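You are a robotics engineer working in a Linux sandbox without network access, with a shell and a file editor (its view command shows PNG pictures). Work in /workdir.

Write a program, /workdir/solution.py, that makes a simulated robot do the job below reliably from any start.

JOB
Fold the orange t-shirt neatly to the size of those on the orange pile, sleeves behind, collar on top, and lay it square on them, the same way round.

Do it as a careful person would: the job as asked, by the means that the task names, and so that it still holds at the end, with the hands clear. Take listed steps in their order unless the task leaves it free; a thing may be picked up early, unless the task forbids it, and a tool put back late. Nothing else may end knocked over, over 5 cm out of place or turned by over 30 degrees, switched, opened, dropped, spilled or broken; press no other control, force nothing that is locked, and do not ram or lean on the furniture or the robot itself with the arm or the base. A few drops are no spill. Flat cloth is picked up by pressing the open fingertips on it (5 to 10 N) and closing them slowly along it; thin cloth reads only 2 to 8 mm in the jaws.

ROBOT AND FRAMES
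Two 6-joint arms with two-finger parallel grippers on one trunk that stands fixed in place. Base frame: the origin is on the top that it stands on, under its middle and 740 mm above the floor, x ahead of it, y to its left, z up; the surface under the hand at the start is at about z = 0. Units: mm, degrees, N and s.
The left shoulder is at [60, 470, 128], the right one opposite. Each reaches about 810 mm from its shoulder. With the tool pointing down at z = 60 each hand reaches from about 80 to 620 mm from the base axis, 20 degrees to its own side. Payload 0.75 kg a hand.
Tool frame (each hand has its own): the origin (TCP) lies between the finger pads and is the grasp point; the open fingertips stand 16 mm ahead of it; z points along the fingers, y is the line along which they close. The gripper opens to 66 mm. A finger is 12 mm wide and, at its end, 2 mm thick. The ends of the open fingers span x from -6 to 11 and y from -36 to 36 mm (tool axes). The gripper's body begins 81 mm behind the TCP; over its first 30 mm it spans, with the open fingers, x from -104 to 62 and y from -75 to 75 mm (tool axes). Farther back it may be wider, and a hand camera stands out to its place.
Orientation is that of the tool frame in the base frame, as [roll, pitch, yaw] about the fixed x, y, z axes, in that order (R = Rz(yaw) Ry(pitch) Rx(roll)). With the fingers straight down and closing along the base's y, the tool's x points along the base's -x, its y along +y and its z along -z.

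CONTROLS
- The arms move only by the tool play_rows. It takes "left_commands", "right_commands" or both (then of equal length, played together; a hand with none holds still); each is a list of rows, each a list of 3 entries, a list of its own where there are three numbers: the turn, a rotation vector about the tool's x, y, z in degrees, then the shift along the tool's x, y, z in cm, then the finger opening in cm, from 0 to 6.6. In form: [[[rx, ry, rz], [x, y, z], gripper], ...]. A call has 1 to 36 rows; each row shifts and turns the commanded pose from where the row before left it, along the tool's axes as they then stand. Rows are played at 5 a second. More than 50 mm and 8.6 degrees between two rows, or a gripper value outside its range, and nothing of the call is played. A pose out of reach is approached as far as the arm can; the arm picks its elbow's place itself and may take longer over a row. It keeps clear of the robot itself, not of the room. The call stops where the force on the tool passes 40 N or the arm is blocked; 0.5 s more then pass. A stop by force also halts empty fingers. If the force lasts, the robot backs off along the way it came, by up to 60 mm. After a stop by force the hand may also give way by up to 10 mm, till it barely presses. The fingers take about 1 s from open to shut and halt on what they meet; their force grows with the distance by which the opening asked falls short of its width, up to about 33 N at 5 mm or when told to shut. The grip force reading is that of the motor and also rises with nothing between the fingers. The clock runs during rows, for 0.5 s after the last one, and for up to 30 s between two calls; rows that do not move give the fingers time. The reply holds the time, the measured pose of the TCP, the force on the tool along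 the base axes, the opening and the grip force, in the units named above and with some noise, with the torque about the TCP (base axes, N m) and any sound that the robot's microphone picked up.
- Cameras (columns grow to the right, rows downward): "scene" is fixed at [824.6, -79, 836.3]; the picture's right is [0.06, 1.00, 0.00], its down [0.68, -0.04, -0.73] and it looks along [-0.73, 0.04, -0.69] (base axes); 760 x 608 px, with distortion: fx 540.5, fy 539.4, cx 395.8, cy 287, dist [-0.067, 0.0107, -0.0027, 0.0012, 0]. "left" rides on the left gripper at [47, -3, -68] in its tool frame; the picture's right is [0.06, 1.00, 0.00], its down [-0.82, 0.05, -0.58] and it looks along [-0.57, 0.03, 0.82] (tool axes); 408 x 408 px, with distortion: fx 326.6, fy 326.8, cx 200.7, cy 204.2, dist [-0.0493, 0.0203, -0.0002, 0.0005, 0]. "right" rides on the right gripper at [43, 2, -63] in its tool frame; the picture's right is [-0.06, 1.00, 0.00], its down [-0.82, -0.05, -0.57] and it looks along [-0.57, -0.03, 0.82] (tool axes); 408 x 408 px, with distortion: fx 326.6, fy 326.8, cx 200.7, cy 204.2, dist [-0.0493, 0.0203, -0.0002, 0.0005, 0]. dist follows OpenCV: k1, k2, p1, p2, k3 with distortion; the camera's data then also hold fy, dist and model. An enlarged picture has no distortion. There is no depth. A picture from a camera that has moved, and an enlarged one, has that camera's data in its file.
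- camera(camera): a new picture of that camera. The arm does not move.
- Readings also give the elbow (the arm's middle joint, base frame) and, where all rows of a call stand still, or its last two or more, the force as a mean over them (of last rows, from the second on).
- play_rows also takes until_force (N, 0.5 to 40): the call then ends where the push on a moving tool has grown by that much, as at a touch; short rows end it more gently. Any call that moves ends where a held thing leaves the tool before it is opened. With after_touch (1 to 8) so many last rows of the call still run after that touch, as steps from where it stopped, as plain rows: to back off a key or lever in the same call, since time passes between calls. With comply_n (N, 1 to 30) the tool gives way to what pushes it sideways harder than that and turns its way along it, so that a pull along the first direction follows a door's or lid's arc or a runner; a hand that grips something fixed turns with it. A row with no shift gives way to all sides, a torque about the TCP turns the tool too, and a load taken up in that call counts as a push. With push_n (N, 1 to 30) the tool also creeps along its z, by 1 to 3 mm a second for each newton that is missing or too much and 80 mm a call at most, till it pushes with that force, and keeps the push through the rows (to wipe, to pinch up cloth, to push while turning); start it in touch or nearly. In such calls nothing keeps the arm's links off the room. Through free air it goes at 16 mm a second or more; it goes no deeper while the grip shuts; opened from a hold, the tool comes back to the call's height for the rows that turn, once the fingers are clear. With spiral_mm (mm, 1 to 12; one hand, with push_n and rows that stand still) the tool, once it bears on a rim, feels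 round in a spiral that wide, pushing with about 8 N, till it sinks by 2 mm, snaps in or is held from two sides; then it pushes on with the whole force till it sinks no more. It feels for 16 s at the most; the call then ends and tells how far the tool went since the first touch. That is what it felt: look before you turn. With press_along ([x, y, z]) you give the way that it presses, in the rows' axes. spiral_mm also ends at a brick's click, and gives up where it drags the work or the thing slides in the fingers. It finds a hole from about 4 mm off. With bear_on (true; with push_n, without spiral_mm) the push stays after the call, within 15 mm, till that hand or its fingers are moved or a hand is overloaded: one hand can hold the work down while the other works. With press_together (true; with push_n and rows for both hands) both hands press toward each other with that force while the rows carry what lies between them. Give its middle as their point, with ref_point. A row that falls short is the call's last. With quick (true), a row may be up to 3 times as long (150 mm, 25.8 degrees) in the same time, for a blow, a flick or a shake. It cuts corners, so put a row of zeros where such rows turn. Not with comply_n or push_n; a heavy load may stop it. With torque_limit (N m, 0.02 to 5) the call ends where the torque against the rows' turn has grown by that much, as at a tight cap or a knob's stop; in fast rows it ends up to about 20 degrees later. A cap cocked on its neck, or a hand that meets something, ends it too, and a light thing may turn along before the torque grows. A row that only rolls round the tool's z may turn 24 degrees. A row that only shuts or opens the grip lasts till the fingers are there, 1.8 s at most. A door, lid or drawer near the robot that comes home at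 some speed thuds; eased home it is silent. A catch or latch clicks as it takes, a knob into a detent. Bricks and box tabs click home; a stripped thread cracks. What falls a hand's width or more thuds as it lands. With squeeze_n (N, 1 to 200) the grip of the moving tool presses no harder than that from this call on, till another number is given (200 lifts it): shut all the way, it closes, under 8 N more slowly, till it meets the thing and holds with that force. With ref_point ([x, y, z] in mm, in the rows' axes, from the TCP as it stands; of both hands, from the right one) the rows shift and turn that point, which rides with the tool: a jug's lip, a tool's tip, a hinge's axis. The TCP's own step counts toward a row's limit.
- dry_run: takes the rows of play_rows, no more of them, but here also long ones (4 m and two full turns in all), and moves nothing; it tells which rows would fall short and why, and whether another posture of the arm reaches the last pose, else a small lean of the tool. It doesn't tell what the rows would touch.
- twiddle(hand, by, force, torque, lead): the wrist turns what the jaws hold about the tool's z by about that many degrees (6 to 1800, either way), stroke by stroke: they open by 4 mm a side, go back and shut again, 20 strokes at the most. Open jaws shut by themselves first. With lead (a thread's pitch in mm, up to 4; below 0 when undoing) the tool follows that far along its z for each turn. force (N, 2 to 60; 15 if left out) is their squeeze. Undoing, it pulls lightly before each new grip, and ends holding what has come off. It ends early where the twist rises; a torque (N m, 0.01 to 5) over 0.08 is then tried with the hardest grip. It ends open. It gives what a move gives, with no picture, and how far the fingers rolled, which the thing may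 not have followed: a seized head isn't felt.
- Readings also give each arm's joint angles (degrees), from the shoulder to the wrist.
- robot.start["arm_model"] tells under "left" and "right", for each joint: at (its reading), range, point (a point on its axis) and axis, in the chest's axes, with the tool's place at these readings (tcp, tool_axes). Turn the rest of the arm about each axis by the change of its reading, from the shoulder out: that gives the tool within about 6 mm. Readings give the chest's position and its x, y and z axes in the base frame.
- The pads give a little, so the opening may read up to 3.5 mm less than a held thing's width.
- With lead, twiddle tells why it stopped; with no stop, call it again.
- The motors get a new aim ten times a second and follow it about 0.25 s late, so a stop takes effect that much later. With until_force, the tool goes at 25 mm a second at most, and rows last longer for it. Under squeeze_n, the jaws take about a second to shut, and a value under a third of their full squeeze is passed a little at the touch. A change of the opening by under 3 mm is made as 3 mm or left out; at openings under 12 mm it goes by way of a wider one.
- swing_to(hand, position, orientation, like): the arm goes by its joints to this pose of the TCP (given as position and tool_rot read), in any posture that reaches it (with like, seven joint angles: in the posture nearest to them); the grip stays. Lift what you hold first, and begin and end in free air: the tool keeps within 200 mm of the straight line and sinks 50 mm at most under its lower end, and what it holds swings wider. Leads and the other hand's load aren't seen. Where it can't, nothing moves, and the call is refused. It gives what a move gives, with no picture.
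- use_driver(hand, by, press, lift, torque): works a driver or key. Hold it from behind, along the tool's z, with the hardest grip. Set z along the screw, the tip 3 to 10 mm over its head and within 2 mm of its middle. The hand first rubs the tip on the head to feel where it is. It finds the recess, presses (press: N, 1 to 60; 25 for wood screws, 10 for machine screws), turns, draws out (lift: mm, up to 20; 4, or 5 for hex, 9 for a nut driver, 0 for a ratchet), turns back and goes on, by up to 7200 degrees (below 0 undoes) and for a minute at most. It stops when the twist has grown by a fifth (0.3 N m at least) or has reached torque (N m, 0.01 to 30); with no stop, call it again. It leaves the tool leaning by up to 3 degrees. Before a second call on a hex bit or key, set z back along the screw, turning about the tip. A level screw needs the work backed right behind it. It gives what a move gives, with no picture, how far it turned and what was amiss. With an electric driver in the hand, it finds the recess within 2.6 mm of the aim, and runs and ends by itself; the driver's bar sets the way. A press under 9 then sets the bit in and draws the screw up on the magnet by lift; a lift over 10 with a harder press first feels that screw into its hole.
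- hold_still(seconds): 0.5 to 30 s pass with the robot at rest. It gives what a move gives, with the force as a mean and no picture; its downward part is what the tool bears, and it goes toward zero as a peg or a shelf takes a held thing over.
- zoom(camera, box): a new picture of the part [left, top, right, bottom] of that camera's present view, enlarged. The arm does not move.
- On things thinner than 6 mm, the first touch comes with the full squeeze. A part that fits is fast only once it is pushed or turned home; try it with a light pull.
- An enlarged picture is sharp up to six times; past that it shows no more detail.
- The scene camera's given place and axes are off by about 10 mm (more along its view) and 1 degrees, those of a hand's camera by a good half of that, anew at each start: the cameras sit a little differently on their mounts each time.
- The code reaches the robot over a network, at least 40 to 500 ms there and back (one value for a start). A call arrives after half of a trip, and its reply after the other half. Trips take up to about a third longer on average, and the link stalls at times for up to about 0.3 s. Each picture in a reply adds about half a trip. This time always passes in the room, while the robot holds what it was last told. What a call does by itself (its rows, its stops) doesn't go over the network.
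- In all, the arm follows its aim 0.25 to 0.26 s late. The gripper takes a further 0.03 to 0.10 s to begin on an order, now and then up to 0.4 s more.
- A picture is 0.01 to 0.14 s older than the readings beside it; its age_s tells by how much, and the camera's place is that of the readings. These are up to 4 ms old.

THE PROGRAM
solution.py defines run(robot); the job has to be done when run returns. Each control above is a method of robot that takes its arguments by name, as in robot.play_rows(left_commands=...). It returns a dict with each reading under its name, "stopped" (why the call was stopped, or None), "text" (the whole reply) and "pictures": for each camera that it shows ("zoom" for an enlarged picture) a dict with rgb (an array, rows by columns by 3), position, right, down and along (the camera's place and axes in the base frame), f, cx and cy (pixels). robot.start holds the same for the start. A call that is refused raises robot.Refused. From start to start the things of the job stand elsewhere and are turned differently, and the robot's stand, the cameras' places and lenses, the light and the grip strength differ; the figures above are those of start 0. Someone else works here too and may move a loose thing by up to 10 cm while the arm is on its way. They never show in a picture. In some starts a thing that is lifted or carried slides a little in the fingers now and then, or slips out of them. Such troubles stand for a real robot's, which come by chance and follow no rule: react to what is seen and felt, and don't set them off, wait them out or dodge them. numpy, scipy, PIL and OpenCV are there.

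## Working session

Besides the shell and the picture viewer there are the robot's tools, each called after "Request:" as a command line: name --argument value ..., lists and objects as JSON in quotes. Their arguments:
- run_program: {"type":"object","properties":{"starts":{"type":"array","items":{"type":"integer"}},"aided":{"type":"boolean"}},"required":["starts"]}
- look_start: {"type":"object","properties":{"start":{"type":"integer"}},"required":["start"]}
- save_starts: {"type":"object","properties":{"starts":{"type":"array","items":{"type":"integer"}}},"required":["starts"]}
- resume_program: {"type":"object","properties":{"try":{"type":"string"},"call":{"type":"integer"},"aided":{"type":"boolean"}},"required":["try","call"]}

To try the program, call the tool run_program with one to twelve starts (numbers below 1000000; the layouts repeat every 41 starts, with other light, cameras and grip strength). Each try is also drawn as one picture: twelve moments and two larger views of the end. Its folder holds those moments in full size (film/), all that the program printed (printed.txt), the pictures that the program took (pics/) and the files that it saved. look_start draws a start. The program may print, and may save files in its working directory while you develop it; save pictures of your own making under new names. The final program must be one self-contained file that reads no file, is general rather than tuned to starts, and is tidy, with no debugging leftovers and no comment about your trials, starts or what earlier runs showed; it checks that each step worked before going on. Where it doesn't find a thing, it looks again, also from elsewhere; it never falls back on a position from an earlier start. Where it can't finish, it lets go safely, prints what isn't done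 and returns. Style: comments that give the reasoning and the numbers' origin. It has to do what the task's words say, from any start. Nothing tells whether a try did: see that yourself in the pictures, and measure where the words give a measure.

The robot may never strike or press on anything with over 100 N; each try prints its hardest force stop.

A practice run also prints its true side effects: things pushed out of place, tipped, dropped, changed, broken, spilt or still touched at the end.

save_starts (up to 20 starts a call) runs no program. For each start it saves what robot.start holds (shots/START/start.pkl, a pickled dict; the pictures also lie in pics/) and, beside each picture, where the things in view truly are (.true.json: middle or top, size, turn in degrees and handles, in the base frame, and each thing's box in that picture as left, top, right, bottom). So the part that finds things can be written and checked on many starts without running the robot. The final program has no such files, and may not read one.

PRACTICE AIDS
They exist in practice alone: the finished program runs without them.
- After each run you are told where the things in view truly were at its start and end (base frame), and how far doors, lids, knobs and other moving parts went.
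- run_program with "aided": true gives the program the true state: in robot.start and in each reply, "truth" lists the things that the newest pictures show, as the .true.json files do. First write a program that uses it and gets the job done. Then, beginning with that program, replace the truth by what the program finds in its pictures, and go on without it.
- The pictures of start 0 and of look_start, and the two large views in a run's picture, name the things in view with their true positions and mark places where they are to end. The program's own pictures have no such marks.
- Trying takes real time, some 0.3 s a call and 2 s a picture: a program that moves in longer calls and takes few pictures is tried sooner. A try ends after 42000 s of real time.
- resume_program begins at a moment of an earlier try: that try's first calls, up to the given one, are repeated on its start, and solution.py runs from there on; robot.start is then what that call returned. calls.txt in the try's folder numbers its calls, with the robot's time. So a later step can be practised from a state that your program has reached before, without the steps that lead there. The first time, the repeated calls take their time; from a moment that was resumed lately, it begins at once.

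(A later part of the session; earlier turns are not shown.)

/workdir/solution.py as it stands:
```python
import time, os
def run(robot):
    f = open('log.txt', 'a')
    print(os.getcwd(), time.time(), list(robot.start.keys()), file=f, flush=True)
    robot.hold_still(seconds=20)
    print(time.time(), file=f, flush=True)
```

View /tmp/a.png

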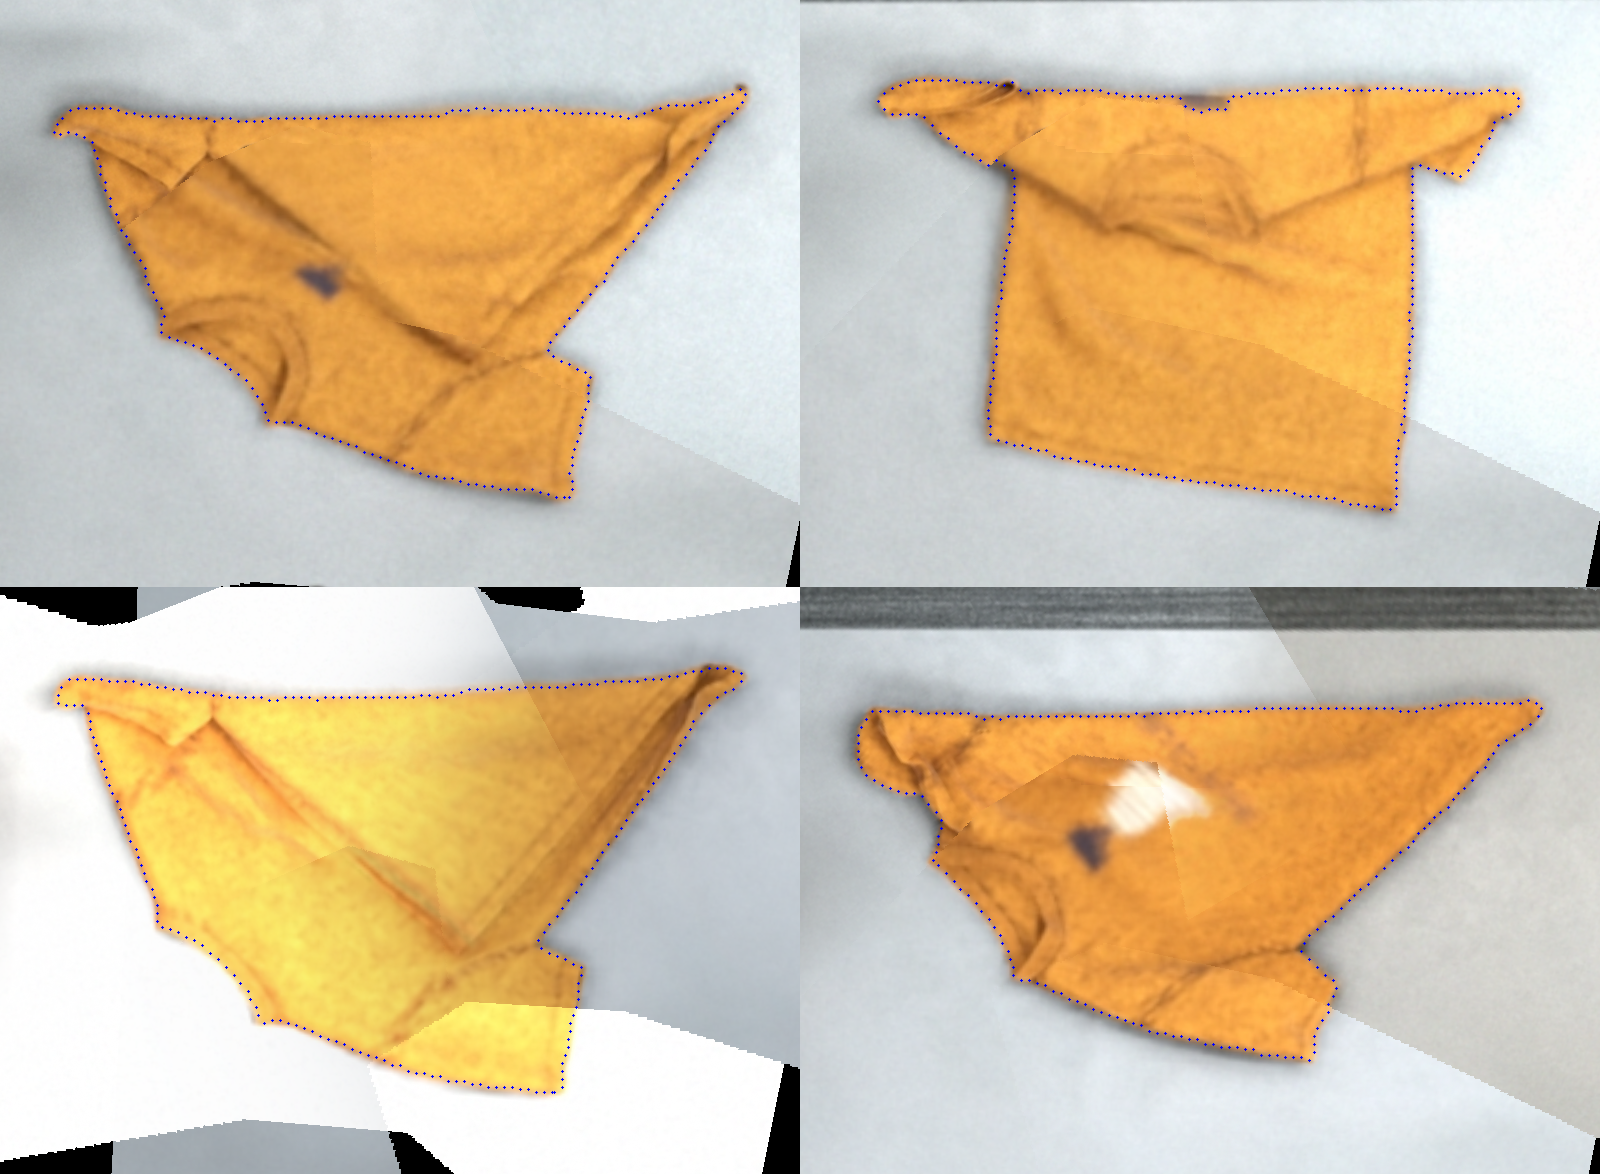

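```bash
cd /workdir; ls; ls dev; wc -l dev/*.py; cat dev/build.sh
```

```text
__pycache__
dev
pics
runs
shots
solution.py
start0
a.py
ba.py
build.sh
c.py
d.py
e1.py
e2.py
e3.py
e4.py
e5.py
e6.py
k.py
lib0.py
log.txt
looks.py
m.py
p.py
sfm.py
t.py
v.py
vis0.py
y.py
  264 dev/a.py
   41 dev/ba.py
   82 dev/c.py
   18 dev/d.py
   19 dev/e1.py
   19 dev/e2.py
   60 dev/e3.py
   29 dev/e4.py
   25 dev/e5.py
   49 dev/e6.py
  266 dev/k.py
   96 dev/lib0.py
   28 dev/looks.py
   74 dev/m.py
   81 dev/p.py
   39 dev/sfm.py
   17 dev/t.py
  198 dev/v.py
   35 dev/vis0.py
  109 dev/y.py
 1549 total
#!/bin/bash
# usage: build.sh files...   (concatenates into solution.py)
cd /workdir/dev; cat "$@" > ../solution.py; python -m py_compile ../solution.py && wc -l ../solution.py
```

```bash
cd /workdir/dev; cat k.py v.py
```

```text
import cv2
import numpy as np
from scipy import ndimage
from scipy.optimize import least_squares, minimize
from scipy.spatial.transform import Rotation
import pickle, time  #D
_log = open('log.txt', 'a')  #D
np.set_printoptions(precision=1, suppress=True, linewidth=200)  #D
def log(*a): print(*a, file=_log, flush=True)  #D
def dump(name, x): pickle.dump(x, open(name + '.pkl', 'wb'))  #D

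# ---------------------------------------------------------------------------
# The arms
# ---------------------------------------------------------------------------

HANDS = ('left', 'right')
SIDE = {'left': 1, 'right': -1}
SHOULDER = {hand: np.array([60.0, 470.0 * SIDE[hand], 128.0]) for hand in HANDS}
# Link lengths, the upper arm's kink and the joint ranges, as in arm_model.
UPPER_ARM, FOREARM, HAND, KINK = 305.9, 300.0, 199.7, 11.2
# The ranges are cut by the 5 degrees that a reading may be off. The elbow stays bent and
# the wrist on one side of straight, so that the arm never passes a singular posture.
JOINT_MIN = np.array([-170.0, -99.0, 24.0, -120.0, 14.0, -169.0])
JOINT_MAX = np.array([170.0, 67.0, 172.0, 120.0, 121.0, 169.0])
FINGERTIP = np.array([2.5, 0.0, 16.0])  # middle of the fingers' ends, tool frame
FULLY_OPEN = 66.0
# Balls (x, y, z, radius; tool frame) round the finger rail, the motor, the camera,
# the wrist and the fingers.
HAND_BALLS = np.array([[0, 55, -100, 28], [0, -55, -100, 28], [-72, 0, -100, 36], [42, 0, -82, 28],
                       [0, 0, -120, 42], [0, 0, -195, 45], [0, 0, -40, 30]], float)
ARM_BALL = 36.0
BALL_RADII = np.r_[HAND_BALLS[:, 3], np.full(5, ARM_BALL)]
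POLE_RADIUS = 28.0        # the trunk, a pole on the base axis
POLE_FOOT_RADIUS = 50.0
POLE_HEAD = (540.0, 95.0)  # above this height its head stands out this far
ARM_FOOT_RADIUS = 120.0
ROOM_HALF_WIDTH = 535.0   # a wall may stand just beyond either arm's foot
ROW_MM, ROW_DEGREES = 48.0, 8.3  # just under what play_rows allows for a row


def turn(axis, degrees):
    """Rotation matrices about the x (0), y (1) or z (2) axis."""
    angle = np.radians(np.asarray(degrees, float))
    i, j = (axis + 1) % 3, (axis + 2) % 3
    matrix = np.zeros(angle.shape + (3, 3))
    matrix[..., axis, axis] = 1
    matrix[..., i, i] = matrix[..., j, j] = np.cos(angle)
    matrix[..., j, i] = np.sin(angle)
    matrix[..., i, j] = -np.sin(angle)
    return matrix


def unit(vector):
    return vector / np.linalg.norm(vector, axis=-1, keepdims=True)


def heading(vector):
    return np.degrees(np.arctan2(vector[1], vector[0]))


def toward(degrees):
    return np.array([np.cos(np.radians(degrees)), np.sin(np.radians(degrees))])


def left_of(vector):
    return np.array([-vector[1], vector[0]])


def wrap(degrees):
    return (degrees + 180) % 360 - 180


def distance(a, b):
    return np.linalg.norm(np.asarray(a, float) - b, axis=-1)


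def forward(hand, q):
    """Elbow, wrist, TCP and tool axes for joint angles q (..., 6)."""
    waist = turn(2, q[..., 0])
    elbow = SHOULDER[hand] + UPPER_ARM * (waist @ turn(1, q[..., 1] + KINK))[..., 2]
    forearm = waist @ turn(1, q[..., 1] + q[..., 2])
    wrist = elbow + FOREARM * forearm[..., 2]
    axes = forearm @ turn(2, q[..., 3]) @ turn(1, q[..., 4]) @ turn(2, q[..., 5])
    return elbow, wrist, wrist + HAND * axes[..., 2], axes


def inverse(hand, tcp, axes):
    """Joint angles for tool poses; out of reach they show a straight elbow."""
    wrist = tcp - HAND * axes[..., 2] - SHOULDER[hand]
    span = np.clip(np.linalg.norm(wrist, axis=-1), 20, UPPER_ARM + FOREARM - 1e-6)
    waist = np.degrees(np.arctan2(wrist[..., 1], wrist[..., 0]))
    upper = np.degrees(np.arctan2(np.hypot(wrist[..., 0], wrist[..., 1]), wrist[..., 2])
                       - np.arccos((UPPER_ARM**2 + span**2 - FOREARM**2) / (2 * UPPER_ARM * span)))
    bend = np.degrees(np.arccos((span**2 - UPPER_ARM**2 - FOREARM**2) / (2 * UPPER_ARM * FOREARM)))
    rest = np.swapaxes(turn(2, waist) @ turn(1, upper + bend), -1, -2) @ axes
    wrist_angles = np.degrees([np.arctan2(rest[..., 1, 2], rest[..., 0, 2]),
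                               np.arccos(np.clip(rest[..., 2, 2], -1, 1)),
                               np.arctan2(rest[..., 2, 1], -rest[..., 2, 0])])
    return np.stack([waist, upper - KINK, bend + KINK, *wrist_angles], -1)


def fingertip(hand, q):
    _, _, tcp, axes = forward(hand, q)
    return tcp + axes @ FINGERTIP


def balls(hand, q):
    """Centres (..., ball, 3) of the balls that stand for the hand and the forearm."""
    elbow, wrist, tcp, axes = forward(hand, q)
    on_hand = tcp[..., None, :] + HAND_BALLS[:, :3] @ np.swapaxes(axes, -1, -2)
    on_arm = elbow[..., None, :] + np.linspace(0, 0.8, 5)[:, None] * (wrist - elbow)[..., None, :]
    return np.concatenate([on_hand, on_arm], -2)


def allowed(hand, q, leeway=0.0):
    """Within the joint ranges and clear of the pole, the arm's foot, the table and the walls."""
    centres = balls(hand, q)
    x, y, z = np.moveaxis(centres, -1, 0)
    pole = np.where(z + BALL_RADII > POLE_HEAD[0], POLE_HEAD[1], POLE_RADIUS)
    foot = np.hypot(x - SHOULDER[hand][0], y - SHOULDER[hand][1])
    return (((q >= JOINT_MIN) & (q <= JOINT_MAX)).all(-1)
            & (np.hypot(x, y) > pole + BALL_RADII + 12).all(-1)
            & (np.abs(y) + BALL_RADII < ROOM_HALF_WIDTH + leeway).all(-1)
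            & (foot > 85 + BALL_RADII)[..., :len(HAND_BALLS)].all(-1)
            & (z > BALL_RADII + 6)[..., :len(HAND_BALLS) - 1].all(-1))


def apart(q_left, q_right):
    """Whether the two arms stay clear of each other."""
    gaps = distance(balls('left', q_left)[..., :, None, :], balls('right', q_right)[..., None, :, :])
    return (gaps > BALL_RADII[:, None] + BALL_RADII + 12).all((-1, -2))


def tool_axes(yaw, lean=0.0, tilt=0.0):
    """Fingers down, closing across the heading yaw; lean swings them toward that heading
    (the fingertips stay level), tilt to its left."""
    return turn(2, yaw) @ turn(0, tilt) @ turn(1, -np.asarray(lean, float)) @ np.diag([-1.0, 1.0, -1.0])


def posture(hand, tip, yaw, level=False, lean=0.0, tilt=0.0):
    """Joint angles that put the fingertips at tip, as near to the given lean and tilt as the
    arm allows, or None. With level, the tilt is kept exactly."""
    leans, tilts = np.meshgrid(np.arange(-55.0, 56, 5) if level else np.arange(-80.0, 81, 5),
                               [0.0] if level else np.arange(-70.0, 71, 7))
    leans, tilts = leans.ravel(), tilts.ravel()
    axes = tool_axes(yaw, leans, tilt + tilts)
    q = inverse(hand, tip - axes @ FINGERTIP, axes)
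    # A nearly straight elbow follows poorly, so some lean is the smaller evil.
    cost = (leans - lean)**2 + 2 * tilts**2 + 2 * np.maximum(42 - q[:, 2], 0)**2
    within = np.nonzero(((q >= JOINT_MIN) & (q <= JOINT_MAX)).all(1))[0]
    good = within[allowed(hand, q[within])]
    return q[good[np.argmin(cost[good])]] if len(good) else None


def between(q_from, q_to, count=12):
    return q_from + np.linspace(0, 1, count + 1)[1:, None] * (q_to - q_from)


class Blocked(Exception):
    """A move was stopped or fell short."""


class Arms:
    """Moves the arms by true joint angles: the readings plus the offsets from calibration."""

    def __init__(self, robot):
        self.robot = robot
        self.reply = robot.start
        self.offset = {hand: np.zeros(6) for hand in HANDS}
        self.commanded = {hand: self.read_pose(hand) for hand in HANDS}
        self.opening = {hand: min(FULLY_OPEN, robot.start[hand + '_width']) for hand in HANDS}
        self.park = {hand: posture(hand, np.array([300.0, 420.0 * SIDE[hand], 270.0]), 0.0) for hand in HANDS}

    def read_pose(self, hand):
        return (np.array(self.reply[hand + '_position'], float),
                Rotation.from_euler('xyz', self.reply[hand + '_tool_rot'], degrees=True).as_matrix())

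    def read_joints(self, hand):
        # The pose is read more finely than the joint angles are.
        return inverse(hand, *self.read_pose(hand))

    def joints(self, hand):
        return self.read_joints(hand) + self.offset[hand]

    def aim(self, hand):
        return inverse(hand, *self.commanded[hand]) + self.offset[hand]

    def tip(self, hand):
        return fingertip(hand, self.joints(hand))

    def width(self, hand):
        return self.reply[hand + '_width']

    def play(self, steps, quick=False):
        """steps: a list of (aims, opening, pace). aims gives some hands joint angles, opening
        is in mm for these hands (None keeps it) and pace is the longest shift of a row."""
        hands = [hand for hand in HANDS if any(hand in aims for aims, _, _ in steps)]
        now = {hand: self.aim(hand) for hand in hands}
        poses = {hand: [self.commanded[hand]] for hand in hands}
        openings = {hand: [] for hand in hands}
        scale = 3 if quick else 1
        for aims, opening, pace in steps:
            goal = {**now, **aims}
            count = max(self._row_count(hand, now[hand], goal[hand], min(pace, ROW_MM * scale), ROW_DEGREES * scale)
                        for hand in hands)
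            for hand in hands:
                if opening is not None and hand in aims:
                    self.opening[hand] = opening
                _, _, tcp, axes = forward(hand, between(now[hand], goal[hand], count) - self.offset[hand])
                poses[hand] += zip(tcp, axes)
                openings[hand] += [self.opening[hand]] * count
            now = goal
        total = len(openings[hands[0]])
        for first in range(0, total, 36):
            last = min(first + 36, total)
            rows = {hand + '_commands': [self._row(poses[hand][i], poses[hand][i + 1], openings[hand][i])
                                         for i in range(first, last)] for hand in hands}
            t0, c0 = time.time(), self.reply['clock']  #D
            self.reply = self.robot.play_rows(**rows, **({'quick': True} if quick else {}))
            trouble = self.reply['stopped'] or next((key for key in self.reply if 'out of reach' in key), None)
            for hand in hands:
                self.commanded[hand] = self.read_pose(hand) if trouble else poses[hand][last]
            log('  play t=%.1f rows %d sim %.1f real %.0f' % (self.reply['clock'], last - first, self.reply['clock'] - c0, time.time() - t0), *['%s tip %s err %s F %s w %.1f/%.0f' % (h[0], self.tip(h), self.read_pose(h)[0] - poses[h][last][0], np.array(self.reply[h + '_force']), self.width(h), self.reply[h + '_finger_force']) for h in hands])  #D
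            if trouble:
                log('TROUBLE', trouble, self.reply.get(trouble))  #D
                raise Blocked(trouble)

    @staticmethod
    def _row_count(hand, q_from, q_to, mm, degrees):
        parts = 8
        _, _, tcp, axes = forward(hand, np.vstack([q_from, between(q_from, q_to, parts)]))
        shifts = distance(tcp[1:], tcp[:-1])
        turns = np.degrees(Rotation.from_matrix(np.swapaxes(axes[:-1], 1, 2) @ axes[1:]).magnitude())
        return max(1, int(np.ceil(parts * max(shifts.max() / mm, turns.max() / degrees))))

    @staticmethod
    def _row(before, after, opening):
        turned = Rotation.from_matrix(before[1].T @ after[1]).as_rotvec(degrees=True)
        shift = before[1].T @ (after[0] - before[0])
        return [turned.tolist(), (shift / 10).tolist(), float(opening) / 10]

    def route(self, hand, goal, floor=110.0):
        """Postures that lead the empty hand to goal, high over the table, or None."""
        start = self.aim(hand)
        others = self.aim('left' if hand == 'right' else 'right')
        lowest = min(floor, fingertip(hand, start)[2] - 8, fingertip(hand, goal)[2] - 8)
        raised = [np.r_[q[0], -12, 75, q[3:]] for q in (start, goal)]
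        for stops in ([goal], [raised[1], goal], [*raised, goal], [self.park[hand], goal],
                      [raised[0], self.park[hand], raised[1], goal]):
            path = np.vstack([between(a, b) for a, b in zip([start] + stops, stops)])[1:]
            pair = (path, others) if hand == 'left' else (others, path)
            if allowed(hand, path, leeway=12).all() and apart(*pair).all() and fingertip(hand, path)[:, 2].min() > lowest:
                return stops
        return None

    def travel(self, hand, goal, opening=FULLY_OPEN):
        stops = self.route(hand, goal)
        if stops is None:
            return False
        if len(stops) > 1 or np.abs(goal - self.aim(hand)).max() > 0.5:
            self.play([({hand: q}, opening, ROW_MM) for q in stops])
        return True

    def go_park(self, hand):
        if not self.travel(hand, self.park[hand]):
            self.play([({hand: self.park[hand]}, FULLY_OPEN, ROW_MM)])


# ---------------------------------------------------------------------------
# Pictures and the map of the table
# ---------------------------------------------------------------------------

CELL = 2.0                     # mm a map cell
MAP_X, MAP_Y = (-200.0, 780.0), (-720.0, 720.0)
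CLOTH_Z = 3.0                  # height of cloth that lies flat
# What the left of the open fingers may hide in a hand's picture, in focal lengths from its middle.
FINGER_SHADOW = np.array([[-0.7, -0.19], [-0.35, -0.32], [-0.26, -0.2], [-0.26, 0.0], [-0.44, 0.7], [-0.7, 0.7]])


def plane_grid(x_range, y_range, cell):
    return np.stack(np.meshgrid(np.arange(*x_range, cell), np.arange(*y_range, cell), indexing='ij'), -1)


GRID = plane_grid(MAP_X, MAP_Y, CELL).astype(np.float32)


def lifted(points, z):
    points = np.asarray(points)
    return np.concatenate([points, np.full(points.shape[:-1] + (1,), z, points.dtype)], -1)


def map_value(image, points):
    """A map's values at points of the table, interpolated."""
    cells = (np.asarray(points, float) - (MAP_X[0], MAP_Y[0])) / CELL
    return ndimage.map_coordinates(image, np.moveaxis(cells, -1, 0), order=1, mode='nearest', output=float)


def disc(mm):
    size = 2 * int(round(mm / CELL)) + 1
    return cv2.getStructuringElement(cv2.MORPH_ELLIPSE, (size, size))


def grown(mask, mm):
    change = cv2.dilate if mm > 0 else cv2.erode
    return change(mask.astype(np.uint8), disc(abs(mm))) > 0


def signed_distance(mask):
    """Distance in mm to the mask's outline, below 0 inside."""
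    inside, outside = (cv2.distanceTransform(m.astype(np.uint8), cv2.DIST_L2, 5) for m in (mask, ~mask))
    return CELL * np.where(mask, 0.5 - inside, outside - 0.5)


def polygon_mask(corners):
    cells = (np.asarray(corners) - (MAP_X[0], MAP_Y[0])) / CELL
    mask = np.zeros(GRID.shape[:2], np.uint8)
    return cv2.fillPoly(mask, [np.round(16 * cells[:, ::-1]).astype(np.int32)], 1, shift=4) > 0


def outline(mask):
    """The points of a mask's outline, in order."""
    contours, _ = cv2.findContours(mask.astype(np.uint8), cv2.RETR_EXTERNAL, cv2.CHAIN_APPROX_NONE)
    cells = max(contours, key=len)[:, 0]
    return GRID[cells[:, 1], cells[:, 0]].astype(float)


def area(mask):
    return float(mask.sum()) * CELL**2


def is_orange(rgb):
    """By the ratios of the colours, so that neither light nor shade matters. Overexposed, it turns yellow."""
    red, green, blue = np.moveaxis(cv2.GaussianBlur(rgb, (0, 0), 0.8).astype(np.float32), -1, 0)
    return (red - blue > 0.25 * (red + blue) + 5) & (green > 0.4 * red) & (green < np.where(red > 235, 256, 0.88 * red))


def behind_fingers(x, y):
    """Whether the open fingers may hide the direction (x, y, 1) of a hand's camera."""
    edge = np.interp(y, FINGER_SHADOW[1:5, 1], FINGER_SHADOW[1:5, 0])
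    top = np.interp(-np.abs(x), FINGER_SHADOW[:2, 0], FINGER_SHADOW[:2, 1])
    return (-np.abs(x) < edge) & (y > top)


class View:
    """A picture with its camera's place, which calibration may correct."""

    def __init__(self, picture, camera, readings):
        self.rgb, self.camera, self.readings = picture['rgb'], camera, readings
        self.focal = np.array([picture['f'], picture.get('fy', picture['f'])])
        self.middle = np.array([picture['cx'], picture['cy']])
        self.bend = np.array(picture.get('dist', np.zeros(5)), float)
        self.given_position = np.array(picture['position'], float)
        self.given_axes = np.array([picture['right'], picture['down'], picture['along']], float).T
        self.position, self.axes = self.given_position, self.given_axes
        self.joints = dict(readings)

    def corrected(self, errors):
        """The camera's place for its errors: six joint offsets, a turn and a shift on the mount."""
        slip = Rotation.from_rotvec(errors[6:9], degrees=True).as_matrix()
        if self.camera not in HANDS:
            return self.given_position + self.given_axes @ errors[9:], self.given_axes @ slip
        _, _, tcp, axes = forward(self.camera, self.readings[self.camera] + np.array([np.zeros(6), errors[:6]]))
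        change = axes[1] @ axes[0].T
        position = tcp[1] + change @ (self.given_position + self.given_axes @ errors[9:] - tcp[0])
        return position, change @ self.given_axes @ slip

    def correct(self, errors):
        self.position, self.axes = self.corrected(errors[self.camera])
        self.joints = {hand: self.readings[hand] + errors[hand][:6] for hand in HANDS}
        return self

    def pixels(self, points):
        """Where points of the room show; far off the picture for those that cannot show."""
        local = (points - self.position.astype(points.dtype)) @ self.axes.astype(points.dtype)
        depth = np.maximum(local[..., 2], 1)
        x, y = local[..., 0] / depth, local[..., 1] / depth
        k1, k2, p1, p2 = map(float, self.bend[:4])
        r2 = np.minimum(x * x + y * y, 4)
        scale = 1 + k1 * r2 + k2 * r2 * r2
        bent = np.stack([x * scale + 2 * p1 * x * y + p2 * (r2 + 2 * x * x),
                         y * scale + p1 * (r2 + 2 * y * y) + 2 * p2 * x * y], -1)
        return np.where((r2 < 1.5)[..., None], bent * self.focal + self.middle, -1e4).astype(np.float32)

    def sample(self, image, points):
        at = self.pixels(points)
        return cv2.remap(image, at[..., 0], at[..., 1], cv2.INTER_LINEAR)

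    def unhidden(self):
        """1 for the pixels that the robot does not cover, else 0."""
        rows, columns = self.rgb.shape[:2]
        clear = np.zeros((rows, columns), np.uint8)
        clear[2:-2, 2:-2] = 1
        if self.camera in HANDS:
            x, y = np.moveaxis((plane_grid((0, columns), (0, rows), 1) - self.middle) / self.focal, -1, 0)
            clear[behind_fingers(x, y).T] = 0
        parts = [([0, 0, z], POLE_RADIUS - 6) for z in range(90, 560, 12)]
        parts += [([0, 0, z], POLE_FOOT_RADIUS - 8) for z in (30, 60)] + [([0, 0, 620], POLE_HEAD[1])]
        for hand in HANDS:
            elbow = forward(hand, self.joints[hand])[0]
            parts += [(point, ARM_BALL) for point in between(SHOULDER[hand], elbow)]
            parts += [(SHOULDER[hand] - [0, 0, down], 70) for down in (0, 70)]
            if hand != self.camera:
                parts += zip(balls(hand, self.joints[hand]), BALL_RADII + 8)
                parts.append((fingertip(hand, self.joints[hand]), 42))
        for centre, radius in parts:
            centre = np.array(centre, float)
            depth = (centre - self.position) @ self.axes[:, 2]
            at = self.pixels(centre)
            if depth > radius and at[0] > -1e3:
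                cv2.circle(clear, (int(at[0]), int(at[1])), int(self.focal[0] * radius / depth), 0, -1)
        return clear


class TableMap:
    """The views laid onto a level plane and averaged; steep and near views count most."""

    def __init__(self, views=(), z=CLOTH_Z, pile=None):
        self.z, self.pile, self.views = z, pile, []
        self.weight = np.zeros(GRID.shape[:2], np.float32)
        self.sums = np.zeros(GRID.shape[:2] + (4,), np.float32)
        for view in views:
            self.add(view)

    def add(self, view):
        points = lifted(GRID, self.z)
        clear = view.unhidden()
        if self.pile is not None:
            box = view.pixels(self.pile.box(margin=3))
            if box.min() > -1e3:
                cv2.fillConvexPoly(clear, cv2.convexHull(box.astype(np.int32)), 0)
        reach = distance(points, view.position).astype(np.float32)
        weight = (view.sample(clear.astype(np.float32), points) > 0.99) * (
            (view.position[2] - self.z) / reach)**8 * (400 / reach)**2
        layers = np.dstack([view.rgb, is_orange(view.rgb)]).astype(np.float32)
        self.weight += weight
        self.sums += weight[..., None] * view.sample(layers, points)
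        self.views.append(view)

    @property
    def known(self):
        return self.weight > 0.01

    @property
    def well_seen(self):
        """Seen from less than about 40 degrees off the vertical."""
        return self.weight > 0.06

    @property
    def colour(self):
        return self.sums[..., :3] / np.maximum(self.weight, 1e-9)[..., None]

    @property
    def orange(self):
        return self.known & (self.sums[..., 3] > 0.5 * self.weight)

    def far_edge(self):
        """The x at which the light table top ends, at the dark floor or at a dark back rail."""
        grey = np.where(self.known & ~grown(self.orange, 25), self.colour.mean(-1), np.nan)
        grey = grey[:, np.abs(GRID[0, :, 1]) < 340]
        step = int(16 / CELL)
        ratios = grey[step:] / grey[:-step]
        seen = np.isfinite(ratios).sum(1)
        drops = ((ratios < 0.82).sum(1) > 0.5 * seen) & (seen > 30) & (GRID[step:, 0, 0] > 160)
        return float(GRID[step:, 0, 0][drops][0]) if drops.any() else None
```

```bash
cd /workdir/dev; cat c.py y.py p.py
```

```text
# ---------------------------------------------------------------------------
# Calibration: the joint readings are off by some degrees, the cameras sit loosely on their mounts
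# ---------------------------------------------------------------------------

CAMERAS = HANDS + ('scene',)
# How large the errors are likely to be: joint offsets and turn on the mount in degrees,
# shift on the mount in mm (most along the view).
ERROR_SIZES = {'left': np.array([1.5, 0.5, 0.5, 3, 1.5, 2.5, 0.4, 0.4, 0.4, 3, 3, 8]),
               'scene': np.array([0, 0, 0, 0, 0, 0, 0.7, 0.7, 0.7, 6, 6, 14])}
ERROR_SIZES['right'] = ERROR_SIZES['left']
FEATURE_Z, FEATURE_CELL = 35.0, 0.8  # about the height of the heap and the pile


def cloth_features(view, centre):
    """Spots of the cloth's mottle and creases round centre: rough place, ray (camera axes), look."""
    points = lifted(plane_grid((-170, 170), (-170, 170), FEATURE_CELL) + centre, FEATURE_Z)
    # Seen as from above, the same spot looks alike from any side.
    image = view.sample(view.rgb, points)
    cloth = cv2.morphologyEx(is_orange(image).astype(np.uint8), cv2.MORPH_CLOSE, np.ones((41, 41)))
    cloth &= cv2.erode(view.sample(view.unhidden(), points), np.ones((21, 21)))
    if cloth.sum() < 5000:
        return None
    grey = cv2.cvtColor(image, cv2.COLOR_RGB2GRAY)
    sift = cv2.SIFT_create(contrastThreshold=0.008)
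    spots = list({spot.pt: spot for spot in sift.detect(grey, cloth) if spot.size > 3.5}.values())
    if len(spots) < 8:
        return None
    for spot in spots:
        spot.angle = 0
    spots, looks = sift.compute(grey, spots)
    places = lifted(points[0, 0, :2] + FEATURE_CELL * np.array([spot.pt[::-1] for spot in spots]), FEATURE_Z)
    return places, unit(places - view.position) @ view.axes, np.sqrt(looks / looks.sum(1, keepdims=True))


def matched_rays(views, centres):
    """Pairs of rays to the same spot: the two views' numbers and the two rays."""
    pairs = []
    for centre in centres:
        features = [(i, found) for i, view in enumerate(views) if (found := cloth_features(view, centre))]
        for n, (i, (places_i, rays_i, looks_i)) in enumerate(features):
            for j, (places_j, rays_j, looks_j) in features[:n]:
                unlike = 2 - 2 * looks_i @ looks_j.T
                unlike[distance(places_i[:, None], places_j) > 80] = 9
                best, ranked = unlike.argmin(1), np.sort(unlike, 1)
                sure = np.nonzero((ranked[:, 0] < np.minimum(0.55 * ranked[:, 1], 0.25))
                                  & (unlike.argmin(0)[best] == np.arange(len(best))))[0]
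                if len(sure) >= 6:
                    pairs += [(i, j, rays_i[k], rays_j[best[k]]) for k in sure[::1 + len(sure) // 50]]
    return [np.array(column) for column in zip(*pairs)]


def ray_gaps(poses, first, second, rays_first, rays_second):
    """By how many mm each pair of rays misses, and where it comes closest."""
    positions, axes = (np.array(part) for part in zip(*poses))
    a = np.einsum('nij,nj->ni', axes[first], rays_first)
    b = np.einsum('nij,nj->ni', axes[second], rays_second)
    across, base = np.cross(a, b), positions[second] - positions[first]
    sine = np.linalg.norm(across, axis=1) + 1e-6
    along = (np.cross(base, b) * across).sum(1) / sine**2
    return (base * across).sum(1) / sine, positions[first] + along[:, None] * a


def fit_errors(views, pairs):
    """The cameras' errors that make the rays meet, and the gaps that remain."""
    def unpack(sizes):
        return {camera: ERROR_SIZES[camera] * part for camera, part in zip(CAMERAS, sizes.reshape(3, 12))}

    def gaps(sizes):
        errors = unpack(sizes)
        return ray_gaps([view.corrected(errors[view.camera]) for view in views], *pairs)[0]

    def misfit(sizes, tolerance):
        # False matches must not pull, so large gaps count less and less.
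        gap = gaps(sizes) / tolerance
        return np.r_[0.5 * tolerance * np.sign(gap) * np.sqrt(np.log1p(gap**2)), sizes]

    sizes = np.zeros(36)
    for tolerance in (10, 3, 1):
        sizes = least_squares(misfit, sizes, args=(tolerance,), max_nfev=12).x
    return unpack(sizes), np.abs(gaps(sizes))


# ---------------------------------------------------------------------------
# Looking
# ---------------------------------------------------------------------------

class Outlooks:
    """Many postures in which a hand's camera looks down at the table."""

    def __init__(self, hand, arms, picture):
        tcp, axes = arms.read_pose(hand)
        view = View(picture, hand, {})
        mount, mount_axes = (view.position - tcp) @ axes, axes.T @ view.axes
        x, y, z, bearing, slant, roll = np.random.default_rng(0).uniform(
            (40, -200, 270, 0, 0, 0), (680, 480, 600, 360, 42, 360), (24000, 6)).T
        places = np.c_[x, SIDE[hand] * y, z]
        camera_axes = turn(2, bearing) @ turn(1, 180 - slant) @ turn(2, roll)
        tool = camera_axes @ mount_axes.T
        q = inverse(hand, places - tool @ mount, tool)
        good = np.nonzero((q[:, 2] > 34) & (q[:, 4] > 22) & (np.abs(q[:, 3]) < 85) & (np.abs(q[:, 5]) < 150))[0]
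        good = good[allowed(hand, q[good]) & (fingertip(hand, q[good])[:, 2] > 180)]
        self.joints, self.places, self.axes = q[good], places[good], camera_axes[good]

    def quality(self, points):
        """How well each posture shows each point: 0 where hidden, up to 1 from straight above."""
        rays = points - self.places[:, None]
        x, y, depth = np.moveaxis(rays @ self.axes, -1, 0)
        x, y = x / np.maximum(depth, 1), y / np.maximum(depth, 1)
        # The picture spans 0.62 focal lengths to each side; the rest is left for the pose's errors.
        shown = (np.maximum(np.abs(x), np.abs(y)) < 0.56) & ~behind_fingers(1.15 * x, y + 0.04)
        return shown * (-unit(rays)[..., 2])**2


class Eyes:
    def __init__(self, robot, arms):
        self.robot, self.arms = robot, arms
        self.errors = {camera: np.zeros(12) for camera in CAMERAS}
        self.outlooks = {hand: Outlooks(hand, arms, robot.start['pictures'][hand]) for hand in HANDS}

    def take(self, camera):
        readings = {hand: self.arms.read_joints(hand) for hand in HANDS}
        return View(self.robot.camera(camera=camera)['pictures'][camera], camera, readings).correct(self.errors)

    def take_from(self, hand, q):
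        """A picture from this posture, or None if the arm cannot get there."""
        if self.arms.route(hand, q) is None:
            self.arms.go_park(other(hand))
        if not self.arms.travel(hand, q):
            return None
        # The picture is up to 0.14 s older than the camera's place, so the arm has to be at rest.
        self.arms.play([({hand: q}, None, ROW_MM)])
        return self.take(hand)

    def ranked_outlooks(self, points, hands=HANDS):
        """(score, hand, posture), best first; a short way there counts a little."""
        points = points[::1 + len(points) // 120]
        found = []
        for hand in hands:
            outlooks = self.outlooks[hand]
            shown = outlooks.quality(points).mean(1)
            scores = shown * (1 - np.abs(outlooks.joints - self.arms.aim(hand)).max(1) / 1500)
            found += [(scores[i], hand, outlooks.joints[i]) for i in np.argsort(-scores)[:6] if shown[i] > 0]
        return sorted(found, key=lambda entry: -entry[0])

    def view_of(self, points, hands=HANDS):
        """A new picture that shows as much of these points as one picture can, or None."""
        for _, hand, q in self.ranked_outlooks(points, hands):
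            if view := self.take_from(hand, q):
                return view
        return None

    def fill(self, table, wanted, most):
        """Adds views to the map until the cells that wanted(table) asks for are seen well."""
        for _ in range(most):
            missing = grown(wanted(table) & ~table.well_seen, -4)
            if area(missing) < 200:
                break
            view = self.view_of(lifted(GRID[missing], table.z))
            if view is None:
                break
            table.add(view)
            if area(missing & table.well_seen) < 0.1 * area(missing):
                break
        return table

    def varied_views(self, hand, centres, count, seed):
        """Views of the cloth from postures as unlike each other as can be, which tells the errors apart."""
        outlooks = self.outlooks[hand]
        ring = np.array([70 * toward(angle) for angle in range(0, 360, 45)])
        shown = [(outlooks.quality(lifted(centre + ring, FEATURE_Z)) > 0.45).all(1)
                 & (distance(outlooks.places, lifted(centre, FEATURE_Z)) < 520) for centre in centres]
        candidates = outlooks.joints[np.any(shown, 0)]
        if not len(candidates):
            return []
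        scaled = candidates / (candidates.std(0) + 5)
        chosen = [seed % len(candidates)]
        while len(chosen) < count:
            chosen.append(int(np.argmax(distance(scaled[:, None], scaled[chosen]).min(1))))
        views = []
        while chosen:
            nearest = min(chosen, key=lambda i: np.abs(candidates[i] - self.arms.aim(hand)).max())
            chosen.remove(nearest)
            views.append(self.take_from(hand, candidates[nearest]))
        self.arms.go_park(hand)
        return [view for view in views if view]


def other(hand):
    return HANDS[hand == 'left']


# ---------------------------------------------------------------------------
# The pile
# ---------------------------------------------------------------------------

SMALLEST_GARMENT = 12000.0  # mm^2 of table that even a tight heap covers


def pieces(mask, neck=0):
    """The mask's garments, largest first, holes filled and parted where thinner than twice neck."""
    mask = ndimage.binary_fill_holes(mask)
    cores, count = ndimage.label(grown(mask, -neck) if neck else mask)
    nearest = ndimage.distance_transform_edt(cores == 0, return_distances=False, return_indices=True)
    owner = cores[tuple(nearest)] * mask
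    found = []
    for number in np.nonzero(np.bincount(owner.ravel())[1:] * CELL**2 > SMALLEST_GARMENT)[0] + 1:
        parts, _ = ndimage.label(owner == number)
        found.append(parts == 1 + np.argmax(np.bincount(parts.ravel())[1:]))
    return sorted(found, key=area, reverse=True)


def middle_of(mask):
    return GRID[mask].mean(0).astype(float)


def print_marks(table, mask):
    """The light and the dark part of the print on a garment."""
    inner = grown(mask, -6) & ~table.orange
    red, blue = table.colour[..., 0], table.colour[..., 2]
    cloth_red = np.median(red[mask])
    return (grown(grown(inner & (blue > 0.7 * cloth_red), -2), 2),
            grown(grown(inner & (red < 0.7 * cloth_red), -2), 2))


class Stack:
    """A folded shirt or a pile of them: a box with its collar toward up."""

    def __init__(self, centre, up, width, length, top):
        self.centre, self.up, self.width, self.length, self.top = centre, up, width, length, top

    @classmethod
    def around(cls, mask, up, top):
        """The box round a mask, squared to its long sides, which run roughly along up."""
        points = outline(mask)
        for _ in range(2):
            along, across = ((points - middle_of(mask)) @ np.array([up, left_of(up)]).T).T
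            middle = np.abs(along) < 0.33 * np.ptp(along)
            slopes = [np.polyfit(along[middle & side], across[middle & side], 1)[0] for side in (across > 0, across < 0)]
            up = unit(up + np.mean(slopes) * left_of(up))
        axes = np.array([up, left_of(up)])
        low, high = np.percentile(points @ axes.T, [1, 99], axis=0)
        return cls((low + high) / 2 @ axes, up, (high - low)[1], (high - low)[0], top)

    def corners(self, margin=0.0):
        reach = np.array([self.up * (self.length / 2 + margin), left_of(self.up) * (self.width / 2 + margin)])
        return self.centre + np.array([[1, 1], [1, -1], [-1, -1], [-1, 1]]) @ reach

    def box(self, margin):
        return np.vstack([lifted(self.corners(margin), z) for z in (0.0, self.top)])


def squareness(mask):
    return area(mask) / np.prod(cv2.minAreaRect(outline(mask).astype(np.float32))[1])


def printed_stack(table, mask):
    """The folded shirt that mask shows, or None. The print's dark part lies nearer to the collar."""
    light, dark = print_marks(table, mask)
    if squareness(mask) < 0.8 or area(light) < 400 or area(dark) < 100:
        return None
    return Stack.around(mask, unit(middle_of(dark) - middle_of(light)), table.z)


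def find_pile(table):
    """The pile and the other garments on a map."""
    garments = sorted(pieces(table.orange, neck=35), key=squareness, reverse=True)
    for number, mask in enumerate(garments):
        if pile := printed_stack(table, mask):
            return pile, garments[:number] + garments[number + 1:]
    return None, garments
```

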